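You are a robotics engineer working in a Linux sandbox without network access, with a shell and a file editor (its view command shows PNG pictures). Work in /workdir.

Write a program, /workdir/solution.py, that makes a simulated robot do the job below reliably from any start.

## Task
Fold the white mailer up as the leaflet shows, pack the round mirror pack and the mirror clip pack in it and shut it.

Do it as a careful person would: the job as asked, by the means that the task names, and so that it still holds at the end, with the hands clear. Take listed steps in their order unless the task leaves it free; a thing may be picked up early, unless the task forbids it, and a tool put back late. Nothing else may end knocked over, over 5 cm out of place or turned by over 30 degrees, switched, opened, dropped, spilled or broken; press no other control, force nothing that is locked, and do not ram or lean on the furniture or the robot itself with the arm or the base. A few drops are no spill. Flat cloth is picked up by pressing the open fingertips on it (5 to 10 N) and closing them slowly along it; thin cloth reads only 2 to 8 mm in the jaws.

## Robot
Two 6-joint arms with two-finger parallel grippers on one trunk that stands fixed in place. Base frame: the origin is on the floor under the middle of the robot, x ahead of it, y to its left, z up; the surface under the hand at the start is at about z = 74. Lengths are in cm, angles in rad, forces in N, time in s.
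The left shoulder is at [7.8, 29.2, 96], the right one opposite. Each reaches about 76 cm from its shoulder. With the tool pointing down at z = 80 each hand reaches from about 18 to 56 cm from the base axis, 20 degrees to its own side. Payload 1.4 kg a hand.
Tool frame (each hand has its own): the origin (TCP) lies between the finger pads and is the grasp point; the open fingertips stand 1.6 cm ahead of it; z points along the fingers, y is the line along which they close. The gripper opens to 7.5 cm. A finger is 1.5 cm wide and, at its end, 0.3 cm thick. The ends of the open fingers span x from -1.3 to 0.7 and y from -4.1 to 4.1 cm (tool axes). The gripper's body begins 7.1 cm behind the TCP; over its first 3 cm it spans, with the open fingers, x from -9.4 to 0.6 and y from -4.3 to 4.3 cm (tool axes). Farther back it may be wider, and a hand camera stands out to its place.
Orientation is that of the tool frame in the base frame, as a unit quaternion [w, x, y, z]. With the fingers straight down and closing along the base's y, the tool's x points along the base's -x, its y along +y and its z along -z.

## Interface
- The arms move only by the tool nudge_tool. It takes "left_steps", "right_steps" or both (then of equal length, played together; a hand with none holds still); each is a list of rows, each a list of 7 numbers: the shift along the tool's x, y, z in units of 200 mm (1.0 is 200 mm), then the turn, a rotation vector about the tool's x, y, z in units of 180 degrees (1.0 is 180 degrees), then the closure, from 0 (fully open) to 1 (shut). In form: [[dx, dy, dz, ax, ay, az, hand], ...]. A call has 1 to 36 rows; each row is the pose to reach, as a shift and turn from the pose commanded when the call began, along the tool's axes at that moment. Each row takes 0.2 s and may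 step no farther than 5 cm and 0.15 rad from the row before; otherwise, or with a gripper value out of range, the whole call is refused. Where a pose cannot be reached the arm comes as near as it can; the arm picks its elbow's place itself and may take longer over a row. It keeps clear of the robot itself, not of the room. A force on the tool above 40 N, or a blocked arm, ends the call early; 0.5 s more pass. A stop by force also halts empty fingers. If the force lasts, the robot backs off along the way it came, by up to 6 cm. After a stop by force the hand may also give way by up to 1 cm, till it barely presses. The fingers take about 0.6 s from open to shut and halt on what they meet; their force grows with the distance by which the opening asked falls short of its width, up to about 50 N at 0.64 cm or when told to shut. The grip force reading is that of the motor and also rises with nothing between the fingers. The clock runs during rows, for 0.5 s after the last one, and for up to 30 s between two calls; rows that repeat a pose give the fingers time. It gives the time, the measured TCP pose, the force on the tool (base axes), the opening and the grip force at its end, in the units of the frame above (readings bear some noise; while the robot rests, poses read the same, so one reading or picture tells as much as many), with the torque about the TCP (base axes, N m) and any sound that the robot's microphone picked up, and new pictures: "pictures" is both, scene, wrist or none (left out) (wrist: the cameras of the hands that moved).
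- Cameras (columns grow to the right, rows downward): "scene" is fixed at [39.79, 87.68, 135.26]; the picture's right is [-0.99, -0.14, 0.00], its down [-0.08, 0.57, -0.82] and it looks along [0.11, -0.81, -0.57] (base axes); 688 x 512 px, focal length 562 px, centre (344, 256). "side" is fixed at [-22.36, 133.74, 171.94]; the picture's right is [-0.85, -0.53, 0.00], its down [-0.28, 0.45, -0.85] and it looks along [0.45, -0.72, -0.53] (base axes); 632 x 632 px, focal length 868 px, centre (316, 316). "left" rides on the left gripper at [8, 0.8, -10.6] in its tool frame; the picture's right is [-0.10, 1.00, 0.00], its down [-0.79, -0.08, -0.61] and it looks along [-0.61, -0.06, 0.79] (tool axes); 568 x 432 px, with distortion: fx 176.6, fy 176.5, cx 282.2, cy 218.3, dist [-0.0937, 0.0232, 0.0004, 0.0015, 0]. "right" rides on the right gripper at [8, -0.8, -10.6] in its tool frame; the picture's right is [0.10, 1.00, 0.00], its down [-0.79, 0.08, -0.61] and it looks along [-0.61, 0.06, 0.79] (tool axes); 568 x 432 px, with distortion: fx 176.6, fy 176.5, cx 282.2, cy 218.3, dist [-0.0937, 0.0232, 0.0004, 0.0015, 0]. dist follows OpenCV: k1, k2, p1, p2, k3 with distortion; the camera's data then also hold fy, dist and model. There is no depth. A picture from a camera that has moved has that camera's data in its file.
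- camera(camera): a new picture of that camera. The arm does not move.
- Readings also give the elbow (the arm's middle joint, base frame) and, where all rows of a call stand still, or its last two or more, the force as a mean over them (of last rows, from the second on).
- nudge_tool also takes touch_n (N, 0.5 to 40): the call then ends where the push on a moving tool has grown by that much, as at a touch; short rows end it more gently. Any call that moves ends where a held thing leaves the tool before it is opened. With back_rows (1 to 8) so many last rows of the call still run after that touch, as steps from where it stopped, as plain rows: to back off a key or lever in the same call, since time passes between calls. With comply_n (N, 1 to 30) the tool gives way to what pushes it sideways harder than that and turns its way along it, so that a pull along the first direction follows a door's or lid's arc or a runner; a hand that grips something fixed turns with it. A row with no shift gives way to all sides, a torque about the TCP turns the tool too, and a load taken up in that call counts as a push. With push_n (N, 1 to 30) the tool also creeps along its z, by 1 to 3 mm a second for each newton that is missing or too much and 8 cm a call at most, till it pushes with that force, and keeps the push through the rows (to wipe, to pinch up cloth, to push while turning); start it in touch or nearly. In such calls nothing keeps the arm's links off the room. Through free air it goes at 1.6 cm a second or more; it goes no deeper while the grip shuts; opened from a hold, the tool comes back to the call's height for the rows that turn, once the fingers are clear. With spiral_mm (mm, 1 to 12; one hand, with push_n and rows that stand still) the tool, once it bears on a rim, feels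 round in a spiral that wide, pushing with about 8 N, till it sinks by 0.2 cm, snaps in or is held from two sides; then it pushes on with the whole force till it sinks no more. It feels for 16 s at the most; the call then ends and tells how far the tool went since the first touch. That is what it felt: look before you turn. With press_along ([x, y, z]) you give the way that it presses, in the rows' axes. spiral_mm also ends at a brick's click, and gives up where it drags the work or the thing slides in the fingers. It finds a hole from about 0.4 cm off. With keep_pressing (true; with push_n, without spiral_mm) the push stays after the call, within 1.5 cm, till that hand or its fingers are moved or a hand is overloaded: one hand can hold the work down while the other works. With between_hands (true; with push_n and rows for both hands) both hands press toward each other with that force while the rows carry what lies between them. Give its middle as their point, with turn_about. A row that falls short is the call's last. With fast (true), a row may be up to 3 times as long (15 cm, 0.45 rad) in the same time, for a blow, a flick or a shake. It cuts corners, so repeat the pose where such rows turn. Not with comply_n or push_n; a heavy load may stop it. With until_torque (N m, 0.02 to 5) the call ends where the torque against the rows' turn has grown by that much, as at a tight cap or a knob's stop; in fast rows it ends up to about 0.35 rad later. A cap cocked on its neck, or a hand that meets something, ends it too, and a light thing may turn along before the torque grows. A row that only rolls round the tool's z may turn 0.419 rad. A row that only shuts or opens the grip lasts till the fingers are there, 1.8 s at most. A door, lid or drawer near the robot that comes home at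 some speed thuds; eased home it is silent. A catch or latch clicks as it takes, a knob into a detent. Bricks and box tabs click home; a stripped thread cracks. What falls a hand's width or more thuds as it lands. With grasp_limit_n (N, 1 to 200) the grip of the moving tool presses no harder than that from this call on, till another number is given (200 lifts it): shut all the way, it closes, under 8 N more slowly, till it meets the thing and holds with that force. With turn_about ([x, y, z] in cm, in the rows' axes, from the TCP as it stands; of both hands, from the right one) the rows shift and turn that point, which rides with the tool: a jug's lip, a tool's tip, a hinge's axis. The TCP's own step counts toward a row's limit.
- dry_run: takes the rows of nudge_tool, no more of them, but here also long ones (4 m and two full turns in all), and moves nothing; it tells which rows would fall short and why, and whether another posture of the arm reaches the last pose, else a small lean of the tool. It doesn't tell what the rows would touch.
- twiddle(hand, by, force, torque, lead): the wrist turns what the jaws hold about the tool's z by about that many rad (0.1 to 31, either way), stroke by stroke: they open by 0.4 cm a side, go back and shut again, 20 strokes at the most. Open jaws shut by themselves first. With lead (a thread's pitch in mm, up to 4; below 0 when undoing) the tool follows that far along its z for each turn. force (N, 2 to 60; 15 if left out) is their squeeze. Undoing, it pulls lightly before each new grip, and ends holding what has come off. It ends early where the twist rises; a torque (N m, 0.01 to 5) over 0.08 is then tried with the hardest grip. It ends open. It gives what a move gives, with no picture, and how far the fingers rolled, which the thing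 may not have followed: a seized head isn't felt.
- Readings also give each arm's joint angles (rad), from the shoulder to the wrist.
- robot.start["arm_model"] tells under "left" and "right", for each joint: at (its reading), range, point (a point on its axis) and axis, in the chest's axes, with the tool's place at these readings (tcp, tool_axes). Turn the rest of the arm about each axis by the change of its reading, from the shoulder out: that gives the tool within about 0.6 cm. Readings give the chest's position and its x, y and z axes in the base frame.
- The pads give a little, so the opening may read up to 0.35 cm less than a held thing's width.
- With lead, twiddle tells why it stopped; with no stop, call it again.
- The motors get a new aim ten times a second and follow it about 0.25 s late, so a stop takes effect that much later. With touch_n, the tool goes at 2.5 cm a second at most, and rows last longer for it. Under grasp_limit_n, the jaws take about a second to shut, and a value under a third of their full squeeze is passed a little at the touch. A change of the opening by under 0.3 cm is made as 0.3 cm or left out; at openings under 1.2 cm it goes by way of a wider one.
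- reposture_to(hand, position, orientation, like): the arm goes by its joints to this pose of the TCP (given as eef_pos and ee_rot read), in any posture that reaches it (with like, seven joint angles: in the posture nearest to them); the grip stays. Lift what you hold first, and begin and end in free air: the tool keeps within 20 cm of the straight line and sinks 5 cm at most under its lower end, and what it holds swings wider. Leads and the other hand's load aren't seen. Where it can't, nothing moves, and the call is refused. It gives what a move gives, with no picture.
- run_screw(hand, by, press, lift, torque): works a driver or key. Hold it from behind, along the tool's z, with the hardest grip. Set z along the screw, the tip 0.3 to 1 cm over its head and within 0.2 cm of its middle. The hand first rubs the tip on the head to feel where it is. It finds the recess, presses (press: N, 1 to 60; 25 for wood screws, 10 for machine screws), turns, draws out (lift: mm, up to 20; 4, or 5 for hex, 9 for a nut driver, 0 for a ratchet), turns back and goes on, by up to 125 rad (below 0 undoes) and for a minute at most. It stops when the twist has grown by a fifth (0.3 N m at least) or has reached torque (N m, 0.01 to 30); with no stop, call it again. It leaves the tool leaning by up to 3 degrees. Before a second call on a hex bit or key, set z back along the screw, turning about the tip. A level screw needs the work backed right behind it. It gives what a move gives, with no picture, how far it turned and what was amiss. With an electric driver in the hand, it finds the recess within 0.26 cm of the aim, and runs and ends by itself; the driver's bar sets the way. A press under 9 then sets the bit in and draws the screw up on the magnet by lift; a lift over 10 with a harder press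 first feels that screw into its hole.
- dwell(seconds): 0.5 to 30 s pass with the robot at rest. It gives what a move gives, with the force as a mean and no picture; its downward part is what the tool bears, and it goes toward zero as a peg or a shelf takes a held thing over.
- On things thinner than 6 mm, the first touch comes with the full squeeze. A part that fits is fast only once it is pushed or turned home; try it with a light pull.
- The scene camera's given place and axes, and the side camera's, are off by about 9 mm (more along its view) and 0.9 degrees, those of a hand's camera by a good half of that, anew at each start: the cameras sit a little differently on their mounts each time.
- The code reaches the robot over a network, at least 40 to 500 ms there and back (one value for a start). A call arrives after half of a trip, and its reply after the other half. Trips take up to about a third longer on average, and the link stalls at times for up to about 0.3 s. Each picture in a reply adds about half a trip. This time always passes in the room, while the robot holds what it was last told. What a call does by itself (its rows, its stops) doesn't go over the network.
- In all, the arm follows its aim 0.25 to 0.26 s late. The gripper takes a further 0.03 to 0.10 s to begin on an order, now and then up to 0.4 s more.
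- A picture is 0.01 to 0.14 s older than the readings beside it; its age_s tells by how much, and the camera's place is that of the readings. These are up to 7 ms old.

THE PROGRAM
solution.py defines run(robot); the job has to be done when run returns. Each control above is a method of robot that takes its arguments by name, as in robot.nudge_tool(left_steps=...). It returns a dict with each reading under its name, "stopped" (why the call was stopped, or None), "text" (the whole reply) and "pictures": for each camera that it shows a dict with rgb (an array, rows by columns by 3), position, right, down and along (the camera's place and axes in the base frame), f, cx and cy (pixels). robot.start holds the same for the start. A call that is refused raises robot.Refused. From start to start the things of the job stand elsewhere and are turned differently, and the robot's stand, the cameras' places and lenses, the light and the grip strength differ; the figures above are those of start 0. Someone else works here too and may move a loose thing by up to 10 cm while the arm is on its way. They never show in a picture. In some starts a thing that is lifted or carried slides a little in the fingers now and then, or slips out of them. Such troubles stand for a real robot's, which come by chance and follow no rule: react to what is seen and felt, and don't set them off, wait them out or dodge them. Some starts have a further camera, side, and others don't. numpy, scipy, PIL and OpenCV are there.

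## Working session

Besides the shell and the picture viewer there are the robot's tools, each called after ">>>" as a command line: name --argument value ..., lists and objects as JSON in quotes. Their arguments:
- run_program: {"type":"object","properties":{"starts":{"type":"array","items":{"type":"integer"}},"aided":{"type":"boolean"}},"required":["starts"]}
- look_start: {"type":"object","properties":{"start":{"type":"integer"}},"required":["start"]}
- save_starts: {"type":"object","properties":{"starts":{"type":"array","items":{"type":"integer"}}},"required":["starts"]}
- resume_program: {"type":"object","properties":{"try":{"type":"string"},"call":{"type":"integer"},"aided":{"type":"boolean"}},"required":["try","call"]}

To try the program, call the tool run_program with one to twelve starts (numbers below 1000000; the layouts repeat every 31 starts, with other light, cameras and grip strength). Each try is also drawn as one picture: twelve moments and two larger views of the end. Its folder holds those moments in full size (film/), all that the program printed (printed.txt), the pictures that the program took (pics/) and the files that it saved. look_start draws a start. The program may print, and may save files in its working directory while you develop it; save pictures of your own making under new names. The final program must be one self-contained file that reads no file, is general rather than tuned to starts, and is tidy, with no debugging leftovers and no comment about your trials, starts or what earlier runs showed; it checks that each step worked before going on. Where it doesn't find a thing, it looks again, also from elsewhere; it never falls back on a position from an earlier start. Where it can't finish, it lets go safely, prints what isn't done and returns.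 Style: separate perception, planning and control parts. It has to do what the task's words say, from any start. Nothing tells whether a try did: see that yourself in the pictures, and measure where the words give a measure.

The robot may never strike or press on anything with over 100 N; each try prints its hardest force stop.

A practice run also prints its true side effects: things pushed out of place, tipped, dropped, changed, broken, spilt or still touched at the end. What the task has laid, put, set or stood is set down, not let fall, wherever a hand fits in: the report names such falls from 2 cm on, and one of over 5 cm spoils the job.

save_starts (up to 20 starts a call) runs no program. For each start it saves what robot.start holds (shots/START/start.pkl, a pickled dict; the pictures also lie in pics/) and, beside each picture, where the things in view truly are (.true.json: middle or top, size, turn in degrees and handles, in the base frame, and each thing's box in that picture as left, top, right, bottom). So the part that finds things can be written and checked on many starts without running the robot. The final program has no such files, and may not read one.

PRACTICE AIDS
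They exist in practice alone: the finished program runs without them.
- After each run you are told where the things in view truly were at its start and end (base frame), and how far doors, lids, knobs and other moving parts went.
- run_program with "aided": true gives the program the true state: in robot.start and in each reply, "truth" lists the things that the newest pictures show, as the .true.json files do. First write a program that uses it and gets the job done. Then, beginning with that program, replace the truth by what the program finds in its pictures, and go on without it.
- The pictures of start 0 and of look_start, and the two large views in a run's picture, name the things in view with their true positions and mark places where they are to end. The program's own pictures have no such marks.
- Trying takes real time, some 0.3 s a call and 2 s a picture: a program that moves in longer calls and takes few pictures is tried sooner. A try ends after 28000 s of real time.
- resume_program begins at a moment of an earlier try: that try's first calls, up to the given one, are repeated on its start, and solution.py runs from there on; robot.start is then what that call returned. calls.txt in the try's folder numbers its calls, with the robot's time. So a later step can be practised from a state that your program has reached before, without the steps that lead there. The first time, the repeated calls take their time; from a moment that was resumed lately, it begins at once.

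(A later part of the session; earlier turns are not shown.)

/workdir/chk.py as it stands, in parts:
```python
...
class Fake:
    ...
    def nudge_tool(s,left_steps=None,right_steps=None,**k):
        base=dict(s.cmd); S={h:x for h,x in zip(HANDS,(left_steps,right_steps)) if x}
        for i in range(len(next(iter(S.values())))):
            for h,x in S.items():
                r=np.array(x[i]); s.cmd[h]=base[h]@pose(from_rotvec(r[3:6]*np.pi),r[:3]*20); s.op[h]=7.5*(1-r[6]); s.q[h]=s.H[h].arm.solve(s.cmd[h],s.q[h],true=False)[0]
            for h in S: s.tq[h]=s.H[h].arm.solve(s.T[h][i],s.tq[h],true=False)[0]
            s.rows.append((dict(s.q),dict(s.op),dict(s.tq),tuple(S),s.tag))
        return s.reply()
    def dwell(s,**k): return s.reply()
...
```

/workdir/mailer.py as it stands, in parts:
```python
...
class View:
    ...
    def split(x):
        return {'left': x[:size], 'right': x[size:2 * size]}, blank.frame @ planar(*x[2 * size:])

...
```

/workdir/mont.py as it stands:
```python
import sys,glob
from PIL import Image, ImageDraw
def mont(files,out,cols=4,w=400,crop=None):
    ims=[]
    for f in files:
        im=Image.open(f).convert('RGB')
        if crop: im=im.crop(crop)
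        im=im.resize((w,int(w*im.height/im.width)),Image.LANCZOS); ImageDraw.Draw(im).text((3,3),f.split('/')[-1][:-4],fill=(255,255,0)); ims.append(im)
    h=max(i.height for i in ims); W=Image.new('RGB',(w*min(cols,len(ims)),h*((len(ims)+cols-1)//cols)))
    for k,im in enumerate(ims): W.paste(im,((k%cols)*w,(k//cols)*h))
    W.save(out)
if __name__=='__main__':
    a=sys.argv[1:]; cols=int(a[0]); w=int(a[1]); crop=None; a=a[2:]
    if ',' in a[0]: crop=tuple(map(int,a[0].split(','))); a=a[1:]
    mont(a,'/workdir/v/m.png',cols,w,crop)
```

```bash
cd /workdir && ls runs/144_start152/film && python mont.py 3 420 runs/144_start152/film/09_*.png runs/144_start152/film/10_*.png runs/144_start152/film/11_*.png; sed -n 856,873p mailer.py; sed -n 1258,1274p mailer.py; sed -n 1359,1404p mailer.py; sed -n 1786,1816p mailer.py
```

```text
00_0s.png
01_45s.png
02_92s.png
03_137s.png
04_203s.png
05_307s.png
06_448s.png
07_634s.png
08_881s.png
09_1034s.png
10_1213s.png
11_1350s.png
def touching(frame, name, spot, R, shape=np.vstack(fingers(0)), inside=False):
    """Where the fingertips are when the fingers' shape just touches a panel's outer (or inner) face."""
    p = apply(frame, (*spot, 0))
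    points = apply(inverse(frame) @ placing(TIP, p, R), shape)
    heights = np.r_[0, points[within(name, points, 0.05), 2]]
    return p + frame[:3, 2] * (CARD - heights.min() if inside else -heights.max())


def pressing(spot, R, force, height):
    """Shut fingers come down on the card and hold it against the table."""
    p = vec(*spot, 0)
    return [Waypoint(p + height * UP, R, 0), Waypoint(p + 1.2 * UP, speed=1.3), Waypoint(p, speed=0.4),
            Waypoint(force=-force * UP, speed=1)]


def letting_up(height):
    return [Waypoint(speed=1), by(0, 0, height)]

def wing_grip(lid, wing, out=0.0):
    frame = panel_frames({'back': 89, 'lid': lid, 'left wing': wing})['left wing']
    R = frame[:3, :3] @ tool_axes(vec(-sin(25), -cos(25), 0), -UP)
    return Waypoint(apply(frame, (20.3, 11.6, CARD / 2)) - out * R[:, 2], R)


def wing_crease(mailer):
    """The jaws take the wing and turn it forward. Gives the approach, the fold and the way back."""
    lid, start = 91 - rise_of(mailer), mailer['left wing']
    p = wing_grip(lid, start).p
    R = turn(EY, np.clip(1 - lid, -10, 10)) @ pointing(-76 + 0.7 * start, 25)
    approach = [Waypoint(p - 8 * R[:, 2] + vec(-5, 0, 3), pointing(-60, 40), 5.25), Waypoint(p - 7 * R[:, 2], R),
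                Waypoint(p, speed=1.2), wing_grip(-10, max(22, start)).but(opening=1.9, speed=1)]
    fold = [wing_grip(-3, a).but(torque=0.001 * a * UP, speed=1.5) for a in np.linspace(max(35, start), 102, 5)]
    return approach, fold, [wing_grip(-3, a).but(speed=2) for a in (90, 75, 60)]


class Hand:
    """One arm: what it reads, what it was last told, and how to tell it to reach true poses."""

    def __init__(self, name, start):
        self.name = name
        self.command = read_pose(start, name)
        mount = inverse(self.command) @ camera_pose(start['pictures'][name])
        self.arm = Arm(start['arm_model'][name], np.array(start['chest position']), mount)
        self.doubt = 0.0                # how far the robot's command may be from this one
        self.trend = np.zeros(6)        # the way each joint last moved
        self.read(start)
        self.target = Target(self.pose, self.opening, np.zeros(6), 0, 0)

    def read(self, reply):
        self.measured, self.opening = read_pose(reply, self.name), reply[f'{self.name}_opening']
        self.q = self.arm.solve(self.measured, np.array(reply[f'{self.name}_joint angles'])[Arm.JOINTS], true=False)[0]

    @property
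    def pose(self):
        return self.arm.true_chain(self.q)[0]

    def stay(self):
        self.target = Target(self.pose, self.target.opening, np.zeros(6), 0, 0)

    def commands(self, path):
        """For each target, the pose to ask for: ahead by the joints' friction and by their give."""
        arm, trend, commands = self.arm, self.trend, []
        last_q = arm.solve(self.target.pose, self.q)[0]
        last_give = arm.deflection(last_q, self.target.wrench)
        for target in path:
            q, miss = arm.solve(target.pose, last_q)
            if miss > 0.8:
                raise Trouble(f'a pose is out of the {self.name} arm\'s reach')
            give = arm.deflection(q, target.wrench)
            motion, ease = q - last_q + 0.1 * (give - last_give), 2 / max(target.rows, 1)
            way = np.where(np.abs(motion) > 0.0003 * ease, np.sign(motion), trend)
            trend = trend + np.clip(way - trend, -ease, ease)
            aim = q + trend * arm.friction_lag(q) + give - Arm.DRIFT
            commands.append(arm.chain(np.clip(aim, arm.low + 0.01, arm.high - 0.01))[0])
            last_q, last_give = q, give
        return commands, trend

    def row(self, command, opening):
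        step = inverse(self.command) @ command
        closure = np.clip(1 - opening / SPAN, 0, 1)
        return [float(v) for v in (*step[:3, 3] / 20, *to_rotvec(step[:3, :3]) / np.pi, closure)]


def hold_tray(work):
    hold_floor(work, (-3.4, -4), leaning(90, 72, 25), 16)


def crease_by_handle(work, routes, squeeze, rest):
    approach, fold, back = routes
    hold_tray(work)
    work.move(approach)
    work.move(Waypoint(opening=1.9, speed=1))
    work.move(Waypoint(opening=0), hold=6, grip=squeeze)
    if not 0.08 < work.opening('left') < 1.0:
        raise Trouble(f'the jaws missed the flap and are {work.opening("left"):.1f} cm apart')
    work.move(fold)
    work.wait(rest)
    work.move(back)
    work.move(Waypoint(opening=3.5), hold=2)
    work.move(by(*(-7 * work.aim('left')[:3, 2])))
    work.move(right=letting_up(10))


def flatten_wing(work, mailer, top):
    fold, back = wing_flatten(mailer, top)
    hold_tray(work)
    work.move(fold, grip=20)
    work.wait(15)
    work.move(back)
    work.move(right=letting_up(10))
```

View /workdir/v/m.png

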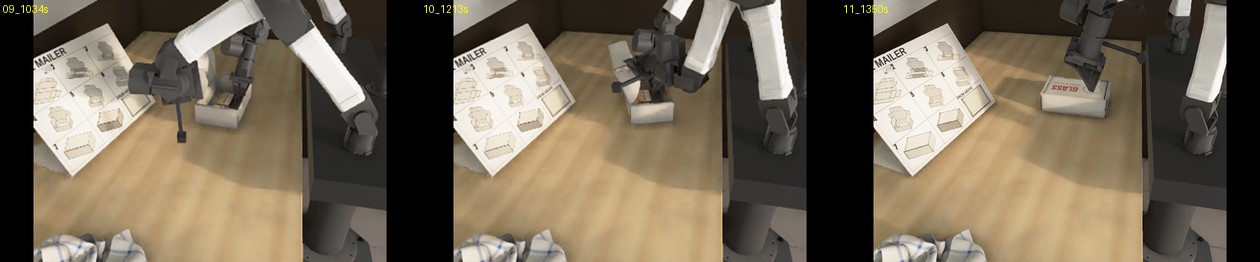

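```bash
cd /workdir && sed -n 336,350p runs/139_start127/calls.txt; sed -n 1751,1760p mailer.py; cat > solution.py <<'E'
def show(tag, r):
    print(tag, r['stopped'], 'R', r['right_eef_pos'], r['right_wrist_force'], r['right_opening'], r['right_grasp_force'],
          'L', r['left_eef_pos'], r['left_wrist_force'], r['left_opening'])
def run(robot):
    show('start', robot.start)
    r = robot.nudge_tool(left_steps=[[0, 0, 0, 0, 0, 0, 1]] * 7, grasp_limit_n=12)
    show('close', r)
    print(r['text'][:700])
E
```

```text
336 1160.5 s camera
337 1162.5 s nudge_tool
338 1163.0 s camera
339 1163.8 s camera
340 1172.0 s nudge_tool
341 1178.2 s nudge_tool
342 1179.6 s nudge_tool
343 1181.4 s nudge_tool
344 1183.4 s nudge_tool
345 1185.8 s nudge_tool
346 1187.2 s nudge_tool
347 1188.3 s reposture_to
348 1190.5 s nudge_tool
349 1192.7 s nudge_tool
350 1194.5 s nudge_tool
def grasp_pack(work, pack, p, R):
    work.move(reaching_for(p, R))
    work.move(Waypoint(opening=0), hold=8, grip=25)
    check_hold(work, pack)


def holds(work, pack):
    return abs(work.opening('left') - pack.size[1]) < 0.6
```

>>> resume_program --try "139_start127" --call 342

```text
start 127: the program ran to its end; ended at 1182 s after 1 calls; force stops 1, the hardest at 40 N; side effects: mailer is still touched; mailer left dust is still touched; picture: runs/145_start127/film.png
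truly, at the start (base frame, cm): white mailer middle [37.6, -4.8, 74.1], turned -117.0 degrees; round mirror pack middle [43.2, 30.7, 75.0], turned 60.0 degrees; white mailer inside top [37.9, -5.0, 74.3], turned -117.0 degrees; mirror clip pack middle [45.1, -34.8, 75.0], turned -5.0 degrees; white mailer left front ear middle [34.8, 11.6, 74.1], turned to -0.0 degrees (shut 90.0, open 0.0); white mailer front wall middle [28.7, -0.4, 74.1], turned to 0.0 degrees (shut 90.0, open 0.0); white mailer left outer wall middle [44.0, 7.8, 74.1], turned to 0.0 degrees (shut 90.0, open 0.0); white mailer right outer wall middle [31.2, -17.5, 74.1], turned to 0.0 degrees (shut 90.0, open 0.0); white mailer left wall top middle [45.6, 11.1, 74.1], turned to 0.0 degrees (shut 90.0, open 0.0); white mailer right wall top middle [29.5, -20.8, 74.1], turned to 0.0 degrees (shut 90.0, open 0.0); white mailer right front ear middle [22.7, -12.5, 74.1], turned to -0.0 degrees (shut 90.0, open 0.0); white mailer left inner wall middle [47.3, 14.4, 74.1], turned to 0.0 degrees (shut 90.0, open 0.0); white mailer right inner wall middle [27.9, -24.1, 74.1], turned to 0.0 degrees (shut 90.0, open 0.0); white mailer right back ear middle [40.3, -21.3, 74.1], turned to 0.0 degrees (shut 90.0, open 0.0); white mailer back wall middle [46.5, -9.4, 74.1], turned to -0.0 degrees (shut 90.0, open 0.0); white mailer left back ear middle [52.5, 2.8, 74.1], turned to 0.0 degrees (shut 90.0, open 0.0)
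truly, at the end (base frame, cm): white mailer middle [41.0, 2.4, 74.1], turned -90.0 degrees; round mirror pack middle [41.6, 6.9, 75.3], turned 1.0 degrees; white mailer inside top [41.4, 2.4, 74.3], turned -90.0 degrees; mirror clip pack middle [41.3, -0.5, 75.3], turned 89.0 degrees; white mailer left lid wing middle [48.1, 14.4, 87.5], turned to 23.1 degrees (shut 90.0, open 0.0); white mailer front wall middle [34.3, 2.4, 77.5], turned to 89.1 degrees (shut 90.0, open 0.0); white mailer right inner wall middle [40.9, -7.7, 77.6], turned to 90.0 degrees (shut 90.0, open 0.0); white mailer right outer wall middle [40.9, -8.5, 77.5], turned to 89.6 degrees (shut 90.0, open 0.0); white mailer right wall top middle [40.9, -8.1, 80.9], turned to 89.4 degrees (shut 90.0, open 0.0); white mailer right back ear middle [44.5, -8.1, 77.3], turned to 89.6 degrees (shut 90.0, open 0.0); white mailer left wall top middle [41.0, 12.9, 80.8], turned to 90.9 degrees (shut 90.0, open 0.0); white mailer back wall middle [47.6, 2.3, 77.5], turned to 90.5 degrees (shut 90.0, open 0.0); white mailer left back ear middle [44.6, 12.9, 77.3], turned to 89.6 degrees (shut 90.0, open 0.0); white mailer left outer wall middle [41.0, 13.2, 77.5], turned to 89.6 degrees (shut 90.0, open 0.0); white mailer left inner wall middle [41.0, 12.5, 77.5], turned to 88.5 degrees (shut 90.0, open 0.0); white mailer lid middle [49.0, 2.3, 87.2], turned to -12.9 degrees (shut 90.0, open 0.0)
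truly, parts that move: white mailer left front ear turns from 90 (shut) to 0 (open) degrees: -0 at the start, -0 to -0 on the way, -0 at the end; white mailer front wall turns from 90 (shut) to 0 (open) degrees: 0 at the start, 0 to 89.1 on the way, 89.1 at the end; white mailer left outer wall turns from 90 (shut) to 0 (open) degrees: 0 at the start, 0 to 89.6 on the way, 89.6 at the end; white mailer right outer wall turns from 90 (shut) to 0 (open) degrees: 0 at the start, 0 to 89.6 on the way, 89.6 at the end; white mailer left wall top turns from 90 (shut) to 0 (open) degrees: 0 at the start, 0 to 91 on the way, 90.9 at the end; white mailer right wall top turns from 90 (shut) to 0 (open) degrees: 0 at the start, 0 to 89.5 on the way, 89.4 at the end; white mailer right front ear turns from 90 (shut) to 0 (open) degrees: -0 at the start, -0 to -0 on the way, -0 at the end; white mailer left inner wall turns from 90 (shut) to 0 (open) degrees: 0 at the start, 0 to 88.5 on the way, 88.5 at the end
start None R [36.76, -1.94, 76.11] [-1.2, -2.0, 22.2] 0.0 45.0 L [48.16, 15.62, 88.69] [6.1, 2.2, -0.8] 1.86
close stopped in row 1 (right hand): the force on the tool passed its limit at 40 N (the readings are from after the stop); the commanded pose is now the measured one R [37.13, -1.76, 76.58] [-0.7, -0.7, 2.0] 0.0 0.2 L [47.82, 15.57, 88.64] [-0.8, -0.1, 0.5] 0.21
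t: 1181.4
left_eef_pos: [47.82, 15.57, 88.64]
left_ee_rot: [0.376, 0.428, 0.739, -0.36]
left_wrist_force: [-0.8, -0.1, 0.5]
left_mean force: [6.5, 1.07, -0.91]
left_ft_torque: [-0.14, -0.03, -0.01]
left_opening: 0.21
left_grasp_force: 58.0
left_joint angles: [0.047, 0.466, 0.0, 1.897, 0.218, 0.571, -0.693]
left_elbow: [19.91, 29.4, 119.59]
right_eef_pos: [37.13, -1.76, 76.58]
right_ee_rot: [-0.215, 0.699, -0.672, -0.115]
right_wrist_force: [-0.7, -0.7, 2.0]
right_mean force: [-0.33, -2.41, 22.59]
right_ft_torque: [-0.07, 0.01, 0.01]
right_opening: 0.0
right_grasp_force: 0.2
right_joint angles: [0.709, 0.6, 0.0, 1.995, 0.127, 1.306, -0.845]
right_elbow: [18.79, -19.01, 117.8]
left joints allo
```

```bash
cd /workdir && cat > solution.py <<'E'
def show(tag, r):
    print(tag, (r['stopped'] or '')[:34], 'R', r['right_eef_pos'], r['right_wrist_force'], r['right_opening'], r['right_grasp_force'],
          'L', r['left_wrist_force'], r['left_opening'], r['left_grasp_force'], r['t'])
    return r['stopped']
def run(robot):
    show('start', robot.start)
    c = 1 - 1.9 / 7.5
    for tag, call in (
        ('dwell', lambda: robot.dwell(seconds=0.5)), ('dwell', lambda: robot.dwell(seconds=0.5)),
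        ('dwell', lambda: robot.dwell(seconds=2)),
        ('same opening', lambda: robot.nudge_tool(left_steps=[[0, 0, 0, 0, 0, 0, c]] * 3)),
        ('limit only', lambda: robot.nudge_tool(left_steps=[[0, 0, 0, 0, 0, 0, c]] * 3, grasp_limit_n=12)),
        ('close', lambda: robot.nudge_tool(left_steps=[[0, 0, 0, 0, 0, 0, 1]] * 7))):
        if show(tag, call()):
            break
E
```

```text
(no output)
```

>>> resume_program --try "139_start127" --call 342

```text
start 127: the program ran to its end; ended at 1192 s after 6 calls; force stops 0; side effects: mailer is still touched; mailer left dust is still touched; mailer front is still touched; picture: runs/146_start127/film.png
truly, at the start (base frame, cm): white mailer middle [37.6, -4.8, 74.1], turned -117.0 degrees; round mirror pack middle [43.2, 30.7, 75.0], turned 60.0 degrees; white mailer inside top [37.9, -5.0, 74.3], turned -117.0 degrees; mirror clip pack middle [45.1, -34.8, 75.0], turned -5.0 degrees; white mailer left front ear middle [34.8, 11.6, 74.1], turned to -0.0 degrees (shut 90.0, open 0.0); white mailer front wall middle [28.7, -0.4, 74.1], turned to 0.0 degrees (shut 90.0, open 0.0); white mailer left outer wall middle [44.0, 7.8, 74.1], turned to 0.0 degrees (shut 90.0, open 0.0); white mailer right outer wall middle [31.2, -17.5, 74.1], turned to 0.0 degrees (shut 90.0, open 0.0); white mailer left wall top middle [45.6, 11.1, 74.1], turned to 0.0 degrees (shut 90.0, open 0.0); white mailer right wall top middle [29.5, -20.8, 74.1], turned to 0.0 degrees (shut 90.0, open 0.0); white mailer right front ear middle [22.7, -12.5, 74.1], turned to -0.0 degrees (shut 90.0, open 0.0); white mailer left inner wall middle [47.3, 14.4, 74.1], turned to 0.0 degrees (shut 90.0, open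 0.0); white mailer right inner wall middle [27.9, -24.1, 74.1], turned to 0.0 degrees (shut 90.0, open 0.0); white mailer right back ear middle [40.3, -21.3, 74.1], turned to 0.0 degrees (shut 90.0, open 0.0); white mailer back wall middle [46.5, -9.4, 74.1], turned to -0.0 degrees (shut 90.0, open 0.0); white mailer left back ear middle [52.5, 2.8, 74.1], turned to 0.0 degrees (shut 90.0, open 0.0)
truly, at the end (base frame, cm): white mailer middle [41.1, 2.4, 74.1], turned -90.0 degrees; round mirror pack middle [41.6, 6.9, 75.3], turned 1.0 degrees; white mailer inside top [41.5, 2.4, 74.3], turned -90.0 degrees; mirror clip pack middle [41.5, -0.5, 75.3], turned 90.0 degrees; white mailer left lid wing middle [48.1, 14.4, 87.5], turned to 22.8 degrees (shut 90.0, open 0.0); white mailer front wall middle [34.4, 2.3, 77.5], turned to 89.1 degrees (shut 90.0, open 0.0); white mailer right inner wall middle [41.1, -7.8, 77.6], turned to 89.9 degrees (shut 90.0, open 0.0); white mailer right outer wall middle [41.1, -8.5, 77.5], turned to 89.6 degrees (shut 90.0, open 0.0); white mailer right wall top middle [41.1, -8.1, 80.9], turned to 89.5 degrees (shut 90.0, open 0.0); white mailer right back ear middle [44.7, -8.1, 77.3], turned to 89.6 degrees (shut 90.0, open 0.0); white mailer left wall top middle [41.0, 12.9, 80.8], turned to 91.0 degrees (shut 90.0, open 0.0); white mailer back wall middle [47.7, 2.4, 77.5], turned to 90.5 degrees (shut 90.0, open 0.0); white mailer left back ear middle [44.7, 12.9, 77.3], turned to 89.6 degrees (shut 90.0, open 0.0); white mailer left outer wall middle [41.0, 13.2, 77.5], turned to 89.6 degrees (shut 90.0, open 0.0); white mailer left inner wall middle [41.0, 12.5, 77.5], turned to 88.4 degrees (shut 90.0, open 0.0); white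 mailer lid middle [49.1, 2.4, 87.2], turned to -13.0 degrees (shut 90.0, open 0.0)
truly, parts that move: white mailer left front ear turns from 90 (shut) to 0 (open) degrees: -0 at the start, -0 to -0 on the way, -0 at the end; white mailer front wall turns from 90 (shut) to 0 (open) degrees: 0 at the start, 0 to 89.1 on the way, 89.1 at the end; white mailer left outer wall turns from 90 (shut) to 0 (open) degrees: 0 at the start, 0 to 89.6 on the way, 89.6 at the end; white mailer right outer wall turns from 90 (shut) to 0 (open) degrees: 0 at the start, 0 to 89.6 on the way, 89.6 at the end; white mailer left wall top turns from 90 (shut) to 0 (open) degrees: 0 at the start, 0 to 91 on the way, 91 at the end; white mailer right wall top turns from 90 (shut) to 0 (open) degrees: 0 at the start, 0 to 89.5 on the way, 89.5 at the end; white mailer right front ear turns from 90 (shut) to 0 (open) degrees: -0 at the start, -0 to -0 on the way, -0 at the end; white mailer left inner wall turns from 90 (shut) to 0 (open) degrees: 0 at the start, 0 to 88.4 on the way, 88.4 at the end
start  R [36.76, -1.94, 76.11] [-1.2, -2.0, 22.2] 0.0 45.0 L [6.1, 2.2, -0.8] 1.86 0.1 1179.6
dwell  R [36.76, -1.94, 76.11] [-1.1, -1.7, 22.3] 0.0 44.2 L [7.3, 0.7, -1.3] 1.86 0.2 1181.1
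dwell  R [36.76, -1.94, 76.11] [-0.9, -2.7, 22.8] 0.0 44.5 L [6.9, 0.5, -1.3] 1.86 0.2 1182.6
dwell  R [36.76, -1.94, 76.11] [-0.9, -1.9, 21.8] 0.0 44.2 L [6.4, 1.4, -0.9] 1.86 0.4 1185.6
same opening  R [36.76, -1.94, 76.11] [-0.2, -2.0, 22.9] 0.0 45.0 L [4.7, 1.6, -1.7] 1.86 0.1 1187.2
limit only  R [36.76, -1.94, 76.11] [0.0, -2.4, 22.2] 0.0 44.6 L [5.8, 1.3, -2.1] 1.86 0.1 1188.8
close  R [36.83, -1.97, 76.12] [-0.4, -2.0, 22.7] 0.0 45.1 L [5.3, 1.6, -0.1] 0.27 14.9 1192.1
```

```bash
cd /workdir && cat > solution.py <<'E'
def show(tag, r):
    print(tag, (r['stopped'] or '')[:34], 'R', r['right_eef_pos'], r['right_wrist_force'], r['right_opening'], r['right_grasp_force'],
          'L', r['left_wrist_force'], r['left_opening'], r['left_grasp_force'], r['t'])
    return r['stopped']
def run(robot):
    c = 1 - 1.9 / 7.5
    for tag, call in (
        ('limit only', lambda: robot.nudge_tool(left_steps=[[0, 0, 0, 0, 0, 0, c]] * 2, grasp_limit_n=12)),
        ('close', lambda: robot.nudge_tool(left_steps=[[0, 0, 0, 0, 0, 0, 1]] * 7)),
        ('open', lambda: robot.nudge_tool(left_steps=[[0, 0, 0, 0, 0, 0, c]] * 4, grasp_limit_n=25)),
        ('close+limit', lambda: robot.nudge_tool(left_steps=[[0, 0, 0, 0, 0, 0, 1]] * 7, grasp_limit_n=12)),
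        ('open', lambda: robot.nudge_tool(left_steps=[[0, 0, 0, 0, 0, 0, c]] * 4)),
        ('close', lambda: robot.nudge_tool(left_steps=[[0, 0, 0, 0, 0, 0, 1]] * 7)),
        ('open', lambda: robot.nudge_tool(left_steps=[[0, 0, 0, 0, 0, 0, c]] * 4)),
        ('close', lambda: robot.nudge_tool(left_steps=[[0, 0, 0, 0, 0, 0, 1]] * 7)),
        ):
        if show(tag, call()):
            break
E
```

```text
(no output)
```

>>> resume_program --try "139_start127" --call 342

```text
start 127: the program ran to its end; ended at 1200 s after 8 calls; force stops 0; side effects: mailer is still touched; mailer left dust is still touched; mailer front is still touched; picture: runs/147_start127/film.png
truly, at the start (base frame, cm): white mailer middle [37.6, -4.8, 74.1], turned -117.0 degrees; round mirror pack middle [43.2, 30.7, 75.0], turned 60.0 degrees; white mailer inside top [37.9, -5.0, 74.3], turned -117.0 degrees; mirror clip pack middle [45.1, -34.8, 75.0], turned -5.0 degrees; white mailer left front ear middle [34.8, 11.6, 74.1], turned to -0.0 degrees (shut 90.0, open 0.0); white mailer front wall middle [28.7, -0.4, 74.1], turned to 0.0 degrees (shut 90.0, open 0.0); white mailer left outer wall middle [44.0, 7.8, 74.1], turned to 0.0 degrees (shut 90.0, open 0.0); white mailer right outer wall middle [31.2, -17.5, 74.1], turned to 0.0 degrees (shut 90.0, open 0.0); white mailer left wall top middle [45.6, 11.1, 74.1], turned to 0.0 degrees (shut 90.0, open 0.0); white mailer right wall top middle [29.5, -20.8, 74.1], turned to 0.0 degrees (shut 90.0, open 0.0); white mailer right front ear middle [22.7, -12.5, 74.1], turned to -0.0 degrees (shut 90.0, open 0.0); white mailer left inner wall middle [47.3, 14.4, 74.1], turned to 0.0 degrees (shut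 90.0, open 0.0); white mailer right inner wall middle [27.9, -24.1, 74.1], turned to 0.0 degrees (shut 90.0, open 0.0); white mailer right back ear middle [40.3, -21.3, 74.1], turned to 0.0 degrees (shut 90.0, open 0.0); white mailer back wall middle [46.5, -9.4, 74.1], turned to -0.0 degrees (shut 90.0, open 0.0); white mailer left back ear middle [52.5, 2.8, 74.1], turned to 0.0 degrees (shut 90.0, open 0.0)
truly, at the end (base frame, cm): white mailer middle [41.3, 2.3, 74.1], turned -91.0 degrees; round mirror pack middle [42.0, 6.8, 75.3], turned 0.0 degrees; white mailer inside top [41.7, 2.3, 74.3], turned -91.0 degrees; mirror clip pack middle [41.6, -0.7, 75.3], turned 88.0 degrees; white mailer left lid wing middle [48.4, 14.1, 87.5], turned to 24.4 degrees (shut 90.0, open 0.0); white mailer front wall middle [34.6, 2.4, 77.5], turned to 89.1 degrees (shut 90.0, open 0.0); white mailer right inner wall middle [41.1, -7.9, 77.6], turned to 89.9 degrees (shut 90.0, open 0.0); white mailer right outer wall middle [41.1, -8.6, 77.5], turned to 89.6 degrees (shut 90.0, open 0.0); white mailer right wall top middle [41.1, -8.3, 80.9], turned to 89.5 degrees (shut 90.0, open 0.0); white mailer right back ear middle [44.7, -8.3, 77.3], turned to 89.6 degrees (shut 90.0, open 0.0); white mailer left wall top middle [41.5, 12.8, 80.8], turned to 90.9 degrees (shut 90.0, open 0.0); white mailer back wall middle [47.9, 2.2, 77.5], turned to 91.0 degrees (shut 90.0, open 0.0); white mailer left back ear middle [45.1, 12.7, 77.3], turned to 89.6 degrees (shut 90.0, open 0.0); white mailer left outer wall middle [41.5, 13.1, 77.5], turned to 89.6 degrees (shut 90.0, open 0.0); white mailer left inner wall middle [41.5, 12.4, 77.5], turned to 88.5 degrees (shut 90.0, open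 0.0); white mailer lid middle [49.2, 2.1, 87.2], turned to -13.0 degrees (shut 90.0, open 0.0)
truly, parts that move: white mailer left front ear turns from 90 (shut) to 0 (open) degrees: -0 at the start, -0 to -0 on the way, -0 at the end; white mailer front wall turns from 90 (shut) to 0 (open) degrees: 0 at the start, 0 to 89.1 on the way, 89.1 at the end; white mailer left outer wall turns from 90 (shut) to 0 (open) degrees: 0 at the start, 0 to 89.6 on the way, 89.6 at the end; white mailer right outer wall turns from 90 (shut) to 0 (open) degrees: 0 at the start, 0 to 89.6 on the way, 89.6 at the end; white mailer left wall top turns from 90 (shut) to 0 (open) degrees: 0 at the start, 0 to 91 on the way, 90.9 at the end; white mailer right wall top turns from 90 (shut) to 0 (open) degrees: 0 at the start, 0 to 89.5 on the way, 89.5 at the end; white mailer right front ear turns from 90 (shut) to 0 (open) degrees: -0 at the start, -0 to -0 on the way, -0 at the end; white mailer left inner wall turns from 90 (shut) to 0 (open) degrees: 0 at the start, 0 to 88.5 on the way, 88.5 at the end
limit only  R [36.76, -1.94, 76.11] [-1.1, -1.7, 22.3] 0.0 44.2 L [7.3, 0.7, -1.3] 1.86 0.2 1181.0
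close  R [36.83, -1.97, 76.13] [-0.8, -1.9, 22.6] 0.0 44.6 L [6.1, 0.9, 0.6] 0.27 14.4 1184.2
open  R [36.83, -1.96, 76.13] [-0.2, -3.4, 23.0] 0.0 44.5 L [4.7, 0.7, -0.6] 1.86 0.2 1186.3
close+limit  R [36.85, -1.97, 76.12] [-0.2, -2.3, 22.0] 0.0 44.5 L [2.9, 1.6, -0.8] 0.27 14.6 1189.5
open  R [36.85, -1.97, 76.12] [-0.9, -2.1, 22.5] 0.0 44.8 L [5.2, 2.1, -1.9] 1.86 0.6 1191.5
close  R [36.88, -1.99, 76.12] [-0.5, -1.1, 22.6] 0.0 44.3 L [1.4, 0.4, -0.1] 0.27 14.2 1194.8
open  R [36.88, -1.98, 76.12] [-0.4, -2.0, 22.0] 0.0 44.4 L [3.8, 0.8, -0.3] 1.86 0.3 1196.9
close  R [36.91, -2.0, 76.09] [-1.1, -1.7, 22.8] 0.0 44.4 L [2.4, 0.6, 0.1] 0.27 15.2 1200.2
```

```bash
cd /workdir && python - <<'E'
for d in ('144_start156','144_start157','144_start158'):
    L=[l.split() for l in open(f'runs/{d}/calls.txt')]
    n=[int(l[0]) for l in L]; t=[float(l[1]) for l in L]; k=[l[3] for l in L]
    for i in range(3,len(L)-6):
        if t[i]>950 and k[i-3]=='camera' and k[i-2:i+5]==['nudge_tool']*7 and k[i+5]=='reposture_to':
            print(d, n[i], [round(t[j]-t[j-1],1) for j in range(i-2,i+6)], t[i])
E
cat > solution.py <<'E'
def show(tag, r):
    print(tag, (r['stopped'] or '')[:34], 'R', r['right_eef_pos'], r['right_wrist_force'], 'L', r['left_opening'], r['left_grasp_force'], r['t'])
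    return r['stopped']
def run(robot):
    c = 1 - 1.9 / 7.5
    show('start', robot.start)
    for tag, call in (
        ('limit only', lambda: robot.nudge_tool(left_steps=[[0, 0, 0, 0, 0, 0, c]] * 2, grasp_limit_n=12)),
        ('close', lambda: robot.nudge_tool(left_steps=[[0, 0, 0, 0, 0, 0, 1]] * 7)),
        ):
        if show(tag, call()):
            break
E
```

```text
144_start156 332 [7.6, 6.0, 1.1, 1.5, 1.7, 1.8, 1.0, 0.8] 1004.3
144_start157 311 [8.0, 6.3, 1.2, 1.6, 1.8, 2.1, 1.2, 1.0] 1047.0
144_start158 332 [7.6, 6.0, 1.5, 1.5, 1.7, 1.9, 1.1, 0.8] 1027.5
```

>>> resume_program --try "144_start156" --call 332

```text
start 156: the program ran to its end; ended at 1007 s after 2 calls; force stops 1, the hardest at 40 N; side effects: mailer is still touched; mailer left dust is still touched; picture: runs/148_start156/film.png
truly, at the start (base frame, cm): white mailer middle [41.9, 0.4, 74.1], turned -102.0 degrees; round mirror pack middle [47.3, 37.3, 75.0], turned 138.0 degrees; white mailer inside top [42.3, 0.3, 74.3], turned -102.0 degrees; mirror clip pack middle [47.7, -33.3, 75.0], turned -54.0 degrees; white mailer right front ear middle [29.4, -10.8, 74.1], turned to -0.0 degrees (shut 90.0, open 0.0); white mailer left front ear middle [35.0, 15.6, 74.1], turned to -0.0 degrees (shut 90.0, open 0.0); white mailer right outer wall middle [38.9, -13.5, 74.1], turned to 0.0 degrees (shut 90.0, open 0.0); white mailer right wall top middle [38.1, -17.1, 74.1], turned to 0.0 degrees (shut 90.0, open 0.0); white mailer front wall middle [32.1, 2.4, 74.1], turned to 0.0 degrees (shut 90.0, open 0.0); white mailer right inner wall middle [37.4, -20.7, 74.1], turned to 0.0 degrees (shut 90.0, open 0.0); white mailer left outer wall middle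 [44.8, 14.3, 74.1], turned to 0.0 degrees (shut 90.0, open 0.0); white mailer left wall top middle [45.6, 17.9, 74.1], turned to 0.0 degrees (shut 90.0, open 0.0); white mailer left inner wall middle [46.3, 21.4, 74.1], turned to 0.0 degrees (shut 90.0, open 0.0); white mailer right back ear middle [48.7, -14.9, 74.1], turned to 0.0 degrees (shut 90.0, open 0.0); white mailer back wall middle [51.7, -1.7, 74.1], turned to -0.0 degrees (shut 90.0, open 0.0); white mailer left back ear middle [54.3, 11.5, 74.1], turned to 0.0 degrees (shut 90.0, open 0.0)
truly, at the end (base frame, cm): white mailer middle [40.9, 1.5, 74.1], turned -90.0 degrees; round mirror pack middle [41.7, 5.6, 75.3], turned 91.0 degrees; white mailer inside top [41.3, 1.5, 74.3], turned -90.0 degrees; mirror clip pack middle [41.5, -1.6, 75.3], turned 90.0 degrees; white mailer left lid wing middle [47.9, 13.5, 87.5], turned to 23.0 degrees (shut 90.0, open 0.0); white mailer right front ear middle [37.2, -9.0, 77.4], turned to 89.6 degrees (shut 90.0, open 0.0); white mailer front wall middle [34.2, 1.5, 77.5], turned to 89.4 degrees (shut 90.0, open 0.0); white mailer right inner wall middle [40.9, -8.6, 77.5], turned to 87.8 degrees (shut 90.0, open 0.0); white mailer right outer wall middle [40.9, -9.4, 77.5], turned to 89.6 degrees (shut 90.0, open 0.0); white mailer right wall top middle [40.9, -9.0, 80.8], turned to 91.6 degrees (shut 90.0, open 0.0); white mailer right back ear middle [44.5, -9.0, 77.4], turned to 89.6 degrees (shut 90.0, open 0.0); white mailer left wall top middle [40.9, 12.0, 80.9], turned to 90.2 degrees (shut 90.0, open 0.0); white mailer back wall middle [47.5, 1.5, 77.5], turned to 90.4 degrees (shut 90.0, open 0.0); white mailer left back ear middle [44.5, 12.0,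 77.4], turned to 89.6 degrees (shut 90.0, open 0.0); white mailer left outer wall middle [40.9, 12.4, 77.5], turned to 89.6 degrees (shut 90.0, open 0.0); white mailer left inner wall middle [40.9, 11.6, 77.5], turned to 89.1 degrees (shut 90.0, open 0.0)
truly, parts that move: white mailer right front ear turns from 90 (shut) to 0 (open) degrees: -0 at the start, -69.6 to 137.4 on the way, 89.6 at the end; white mailer left front ear turns from 90 (shut) to 0 (open) degrees: -0 at the start, -69.6 to 139.7 on the way, 89.6 at the end; white mailer right outer wall turns from 90 (shut) to 0 (open) degrees: 0 at the start, -0.1 to 90.4 on the way, 89.6 at the end; white mailer right wall top turns from 90 (shut) to 0 (open) degrees: 0 at the start, -1.3 to 99.6 on the way, 91.6 at the end; white mailer front wall turns from 90 (shut) to 0 (open) degrees: 0 at the start, 0 to 158.5 on the way, 89.4 at the end; white mailer right inner wall turns from 90 (shut) to 0 (open) degrees: 0 at the start, -0.1 to 108.5 on the way, 87.8 at the end; white mailer left outer wall turns from 90 (shut) to 0 (open) degrees: 0 at the start, -0.1 to 90.4 on the way, 89.6 at the end; white mailer left wall top turns from 90 (shut) to 0 (open) degrees: 0 at the start, -0.8 to 99.3 on the way, 90.2 at the end
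start  R [36.9, -3.5, 75.74] [-0.4, -2.5, 22.8] L 1.9 0.3 1004.3
limit only  R [36.9, -3.5, 75.74] [0.4, -1.3, 22.7] L 1.9 0.5 1005.3
close stopped in row 1 (right hand): the R [37.39, -3.34, 76.05] [1.4, -1.0, 2.5] L 0.22 46.1 1006.8
```

>>> resume_program --try "144_start157" --call 311

```text
start 157: the program ran to its end; ended at 1051 s after 2 calls; force stops 0; side effects: mailer is still touched; mailer left dust is still touched; mailer front is still touched; picture: runs/149_start157/film.png
truly, at the start (base frame, cm): white mailer middle [34.0, -1.9, 74.1], turned -103.0 degrees; round mirror pack middle [38.1, 43.7, 75.0], turned -75.0 degrees; white mailer inside top [34.4, -2.0, 74.3], turned -103.0 degrees; mirror clip pack middle [40.7, -31.4, 75.0], turned -66.0 degrees; white mailer left inner wall middle [38.9, 19.1, 74.1], turned to 0.0 degrees (shut 90.0, open 0.0); white mailer left wall top middle [38.0, 15.6, 74.1], turned to 0.0 degrees (shut 90.0, open 0.0); white mailer left outer wall middle [37.2, 12.0, 74.1], turned to 0.0 degrees (shut 90.0, open 0.0); white mailer left front ear middle [27.4, 13.5, 74.1], turned to -0.0 degrees (shut 90.0, open 0.0); white mailer left back ear middle [46.7, 9.1, 74.1], turned to 0.0 degrees (shut 90.0, open 0.0); white mailer right outer wall middle [30.9, -15.7, 74.1], turned to 0.0 degrees (shut 90.0, open 0.0); white mailer right wall top middle [30.0, -19.3, 74.1], turned to 0.0 degrees (shut 90.0, open 0.0); white mailer right inner wall middle [29.2, -22.9, 74.1], turned to 0.0 degrees (shut 90.0, open 0.0); white mailer right front ear middle [21.4, -12.8, 74.1], turned to -0.0 degrees (shut 90.0, open 0.0); white mailer right back ear middle [40.6, -17.2, 74.1], turned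 to 0.0 degrees (shut 90.0, open 0.0); white mailer front wall middle [24.3, 0.4, 74.1], turned to 0.0 degrees (shut 90.0, open 0.0); white mailer back wall middle [43.8, -4.1, 74.1], turned to -0.0 degrees (shut 90.0, open 0.0)
truly, at the end (base frame, cm): white mailer middle [41.5, 0.6, 74.1], turned -90.0 degrees; round mirror pack middle [42.3, 4.8, 75.3], turned -180.0 degrees; white mailer inside top [41.9, 0.6, 74.3], turned -90.0 degrees; mirror clip pack middle [42.3, -2.4, 75.3], turned 90.0 degrees; white mailer left lid wing middle [48.4, 12.7, 87.5], turned to 23.1 degrees (shut 90.0, open 0.0); white mailer right front ear middle [37.9, -10.0, 77.4], turned to 89.6 degrees (shut 90.0, open 0.0); white mailer front wall middle [34.8, 0.5, 77.5], turned to 89.1 degrees (shut 90.0, open 0.0); white mailer right inner wall middle [41.6, -9.6, 77.6], turned to 89.7 degrees (shut 90.0, open 0.0); white mailer right outer wall middle [41.6, -10.3, 77.5], turned to 89.6 degrees (shut 90.0, open 0.0); white mailer right wall top middle [41.6, -9.9, 80.9], turned to 89.6 degrees (shut 90.0, open 0.0); white mailer right back ear middle [45.2, -9.9, 77.3], turned to 89.6 degrees (shut 90.0, open 0.0); white mailer left wall top middle [41.4, 11.1, 80.9], turned to 89.6 degrees (shut 90.0, open 0.0); white mailer back wall middle [48.1, 0.6, 77.5], turned to 90.5 degrees (shut 90.0, open 0.0); white mailer left back ear middle [45.1, 11.1, 77.3], turned to 89.6 degrees (shut 90.0, open 0.0); white mailer left outer wall middle [41.4, 11.4, 77.5], turned to 89.6 degrees (shut 90.0, open 0.0); white mailer left inner wall middle [41.4, 10.7, 77.6], turned to 89.8 degrees (shut 90.0, open 0.0)
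truly, parts that move: white mailer left inner wall turns from 90 (shut) to 0 (open) degrees: 0 at the start, -0.1 to 109.2 on the way, 89.8 at the end; white mailer left wall top turns from 90 (shut) to 0 (open) degrees: 0 at the start, -1.2 to 99.3 on the way, 89.6 at the end; white mailer left outer wall turns from 90 (shut) to 0 (open) degrees: 0 at the start, -0.1 to 90.4 on the way, 89.6 at the end; white mailer left front ear turns from 90 (shut) to 0 (open) degrees: -0 at the start, -70.3 to 139.9 on the way, 89.6 at the end; white mailer left back ear turns from 90 (shut) to 0 (open) degrees: 0 at the start, -71.1 to 143.7 on the way, 89.6 at the end; white mailer right outer wall turns from 90 (shut) to 0 (open) degrees: 0 at the start, -0.1 to 90.4 on the way, 89.6 at the end; white mailer right wall top turns from 90 (shut) to 0 (open) degrees: 0 at the start, -1.3 to 99.6 on the way, 89.6 at the end; white mailer right inner wall turns from 90 (shut) to 0 (open) degrees: 0 at the start, -0.1 to 98.2 on the way, 89.7 at the end
start  R [37.72, -3.15, 76.04] [-2.3, -1.4, 23.9] L 1.85 0.4 1047.0
limit only  R [37.72, -3.15, 76.04] [-1.2, -1.9, 24.0] L 1.85 0.4 1048.2
close  R [37.77, -3.18, 76.04] [-1.9, -0.9, 23.5] L 0.25 20.5 1051.2
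```

>>> resume_program --try "144_start158" --call 332

```text
start 158: the program ran to its end; ended at 1031 s after 2 calls; force stops 0; side effects: mailer is still touched; mailer left dust is still touched; picture: runs/150_start158/film.png
truly, at the start (base frame, cm): white mailer middle [37.6, -4.8, 74.1], turned -117.0 degrees; round mirror pack middle [43.2, 30.7, 75.0], turned 60.0 degrees; white mailer inside top [37.9, -5.0, 74.3], turned -117.0 degrees; mirror clip pack middle [45.1, -34.8, 75.0], turned -5.0 degrees; white mailer right outer wall middle [31.2, -17.5, 74.1], turned to 0.0 degrees (shut 90.0, open 0.0); white mailer right wall top middle [29.5, -20.8, 74.1], turned to 0.0 degrees (shut 90.0, open 0.0); white mailer right front ear middle [22.7, -12.5, 74.1], turned to -0.0 degrees (shut 90.0, open 0.0); white mailer front wall middle [28.7, -0.4, 74.1], turned to 0.0 degrees (shut 90.0, open 0.0); white mailer right inner wall middle [27.9, -24.1, 74.1], turned to 0.0 degrees (shut 90.0, open 0.0); white mailer left front ear middle [34.8, 11.6, 74.1], turned to -0.0 degrees (shut 90.0, open 0.0); white mailer right back ear middle [40.3, -21.3, 74.1], turned to 0.0 degrees (shut 90.0, open 0.0); white mailer back wall middle [46.5, -9.4, 74.1], turned to -0.0 degrees (shut 90.0, open 0.0); white mailer left outer wall middle [44.0, 7.8, 74.1], turned to 0.0 degrees (shut 90.0, open 0.0); white mailer left wall top middle [45.6, 11.1, 74.1], turned to 0.0 degrees (shut 90.0, open 0.0); white mailer right lid wing middle [49.9, -24.8, 74.1], turned to 0.0 degrees (shut 90.0, open 0.0); white mailer left inner wall middle [47.3, 14.4, 74.1], turned to 0.0 degrees (shut 90.0, open 0.0)
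truly, at the end (base frame, cm): white mailer middle [41.7, 1.6, 74.1], turned -90.0 degrees; round mirror pack middle [42.5, 6.2, 75.3], turned 0.0 degrees; white mailer inside top [42.1, 1.6, 74.3], turned -90.0 degrees; mirror clip pack middle [41.9, -1.6, 75.3], turned 90.0 degrees; white mailer left lid wing middle [48.6, 13.7, 87.5], turned to 22.5 degrees (shut 90.0, open 0.0); white mailer right front ear middle [38.0, -8.9, 77.4], turned to 89.6 degrees (shut 90.0, open 0.0); white mailer front wall middle [35.0, 1.6, 77.5], turned to 89.3 degrees (shut 90.0, open 0.0); white mailer right inner wall middle [41.7, -8.5, 77.5], turned to 88.7 degrees (shut 90.0, open 0.0); white mailer right outer wall middle [41.7, -9.2, 77.5], turned to 89.6 degrees (shut 90.0, open 0.0); white mailer right wall top middle [41.7, -8.9, 80.8], turned to 90.6 degrees (shut 90.0, open 0.0); white mailer right back ear middle [45.3, -8.9, 77.3], turned to 89.6 degrees (shut 90.0, open 0.0); white mailer left wall top middle [41.6, 12.1, 80.8], turned to 91.0 degrees (shut 90.0, open 0.0); white mailer back wall middle [48.3, 1.6, 77.5], turned to 90.5 degrees (shut 90.0, open 0.0); white mailer left back ear middle [45.3, 12.1, 77.3], turned to 89.6 degrees (shut 90.0, open 0.0); white mailer left outer wall middle [41.6, 12.5, 77.5], turned to 89.6 degrees (shut 90.0, open 0.0); white mailer left inner wall middle [41.6, 11.8, 77.5], turned to 88.3 degrees (shut 90.0, open 0.0)
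truly, parts that move: white mailer right outer wall turns from 90 (shut) to 0 (open) degrees: 0 at the start, -0.2 to 90.4 on the way, 89.6 at the end; white mailer right wall top turns from 90 (shut) to 0 (open) degrees: 0 at the start, -1.4 to 99.6 on the way, 90.6 at the end; white mailer right front ear turns from 90 (shut) to 0 (open) degrees: -0 at the start, -70.6 to 138.3 on the way, 89.6 at the end; white mailer front wall turns from 90 (shut) to 0 (open) degrees: 0 at the start, 0 to 158.8 on the way, 89.3 at the end; white mailer right inner wall turns from 90 (shut) to 0 (open) degrees: 0 at the start, -0.2 to 106.9 on the way, 88.7 at the end; white mailer left front ear turns from 90 (shut) to 0 (open) degrees: -0 at the start, -70.6 to 139.8 on the way, 89.6 at the end; white mailer right back ear turns from 90 (shut) to 0 (open) degrees: 0 at the start, -71.8 to 139.3 on the way, 89.6 at the end; white mailer back wall turns from 90 (shut) to 0 (open) degrees: -0 at the start, -0.2 to 159.2 on the way, 90.5 at the end
start  R [37.4, -2.78, 76.12] [-1.5, -2.6, 23.7] L 1.82 0.3 1027.5
limit only  R [37.4, -2.78, 76.12] [-1.7, -3.1, 24.1] L 1.82 0.5 1028.6
close  R [37.45, -2.8, 76.11] [-0.9, -2.7, 22.9] L 0.28 10.2 1031.3
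```

```bash
cd /workdir && cp v_142.py solution.py && cmp solution.py runs/144_start161/solution.py && cmp solution.py runs/142_start154/solution.py && echo "identical to the tested file" && (cd /tmp && python -c "
import importlib.util as u
s=u.spec_from_file_location('s','/workdir/solution.py'); m=u.module_from_spec(s); import sys; sys.modules['s']=m; s.loader.exec_module(m); print(m.run)")
grep -h -c . runs/14[234]_start*/printed.txt | wc -l; cat runs/14[234]_start*/printed.txt | sed -E 's/row [0-9]+/row N/' | cut -c1-110 | sort | uniq -c | sort -rn
python - <<'E'
from PIL import Image
import glob
fs=[glob.glob(f'runs/144_start152/film/{k}_*.png')[0] for k in ('09','10','11')]
m=Image.new('RGB',(1260,420))
for i,f in enumerate(fs):
    m.paste(Image.open(f).crop((270,60,460,250)).resize((420,420),Image.LANCZOS),(420*i,0))
m.save('v/m.png')
E
```

```text
identical to the tested file
<function run at 0x7faff6c27600>
31
     31 The mailer is folded, packed and shut.
      3 Trouble with moving the round mirror pack aside: the round mirror pack is not in the jaws, which are 0.0 cm ap
      3 Trouble with moving the mirror clip pack aside: stopped in row N (right hand): the held thing left the tool
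      3 Trouble with creasing the left wing: stopped in row N (right hand): the force on the tool passed its limit at 
      2 Trouble with packing the mirror clip pack: stopped in row N (right hand): the held thing left the tool
      2 Trouble with lifting the front wall: stopped in row N (left hand): the force on the tool passed its limit at 4
      1 Trouble with raising the front wall: stopped in row N (right hand): the force on the tool passed its limit at 
      1 Trouble with packing the round mirror pack: stopped in row N (left hand): the held thing left the tool
      1 Trouble with lifting the left wall: stopped in row N (left hand): the force on the tool passed its limit at 40
      1 Trouble with folding the right wing: stopped in row N (right hand): the held thing left the tool
```

View /workdir/v/m.png

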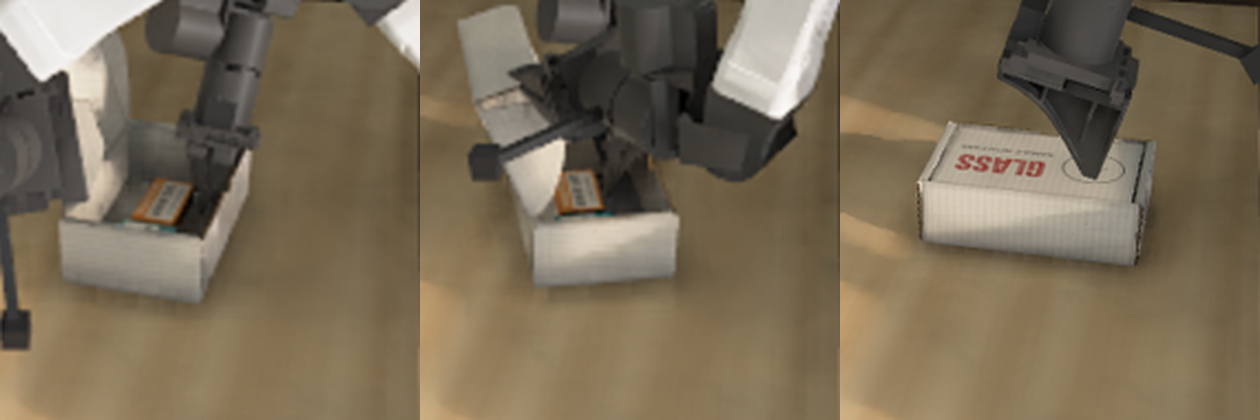

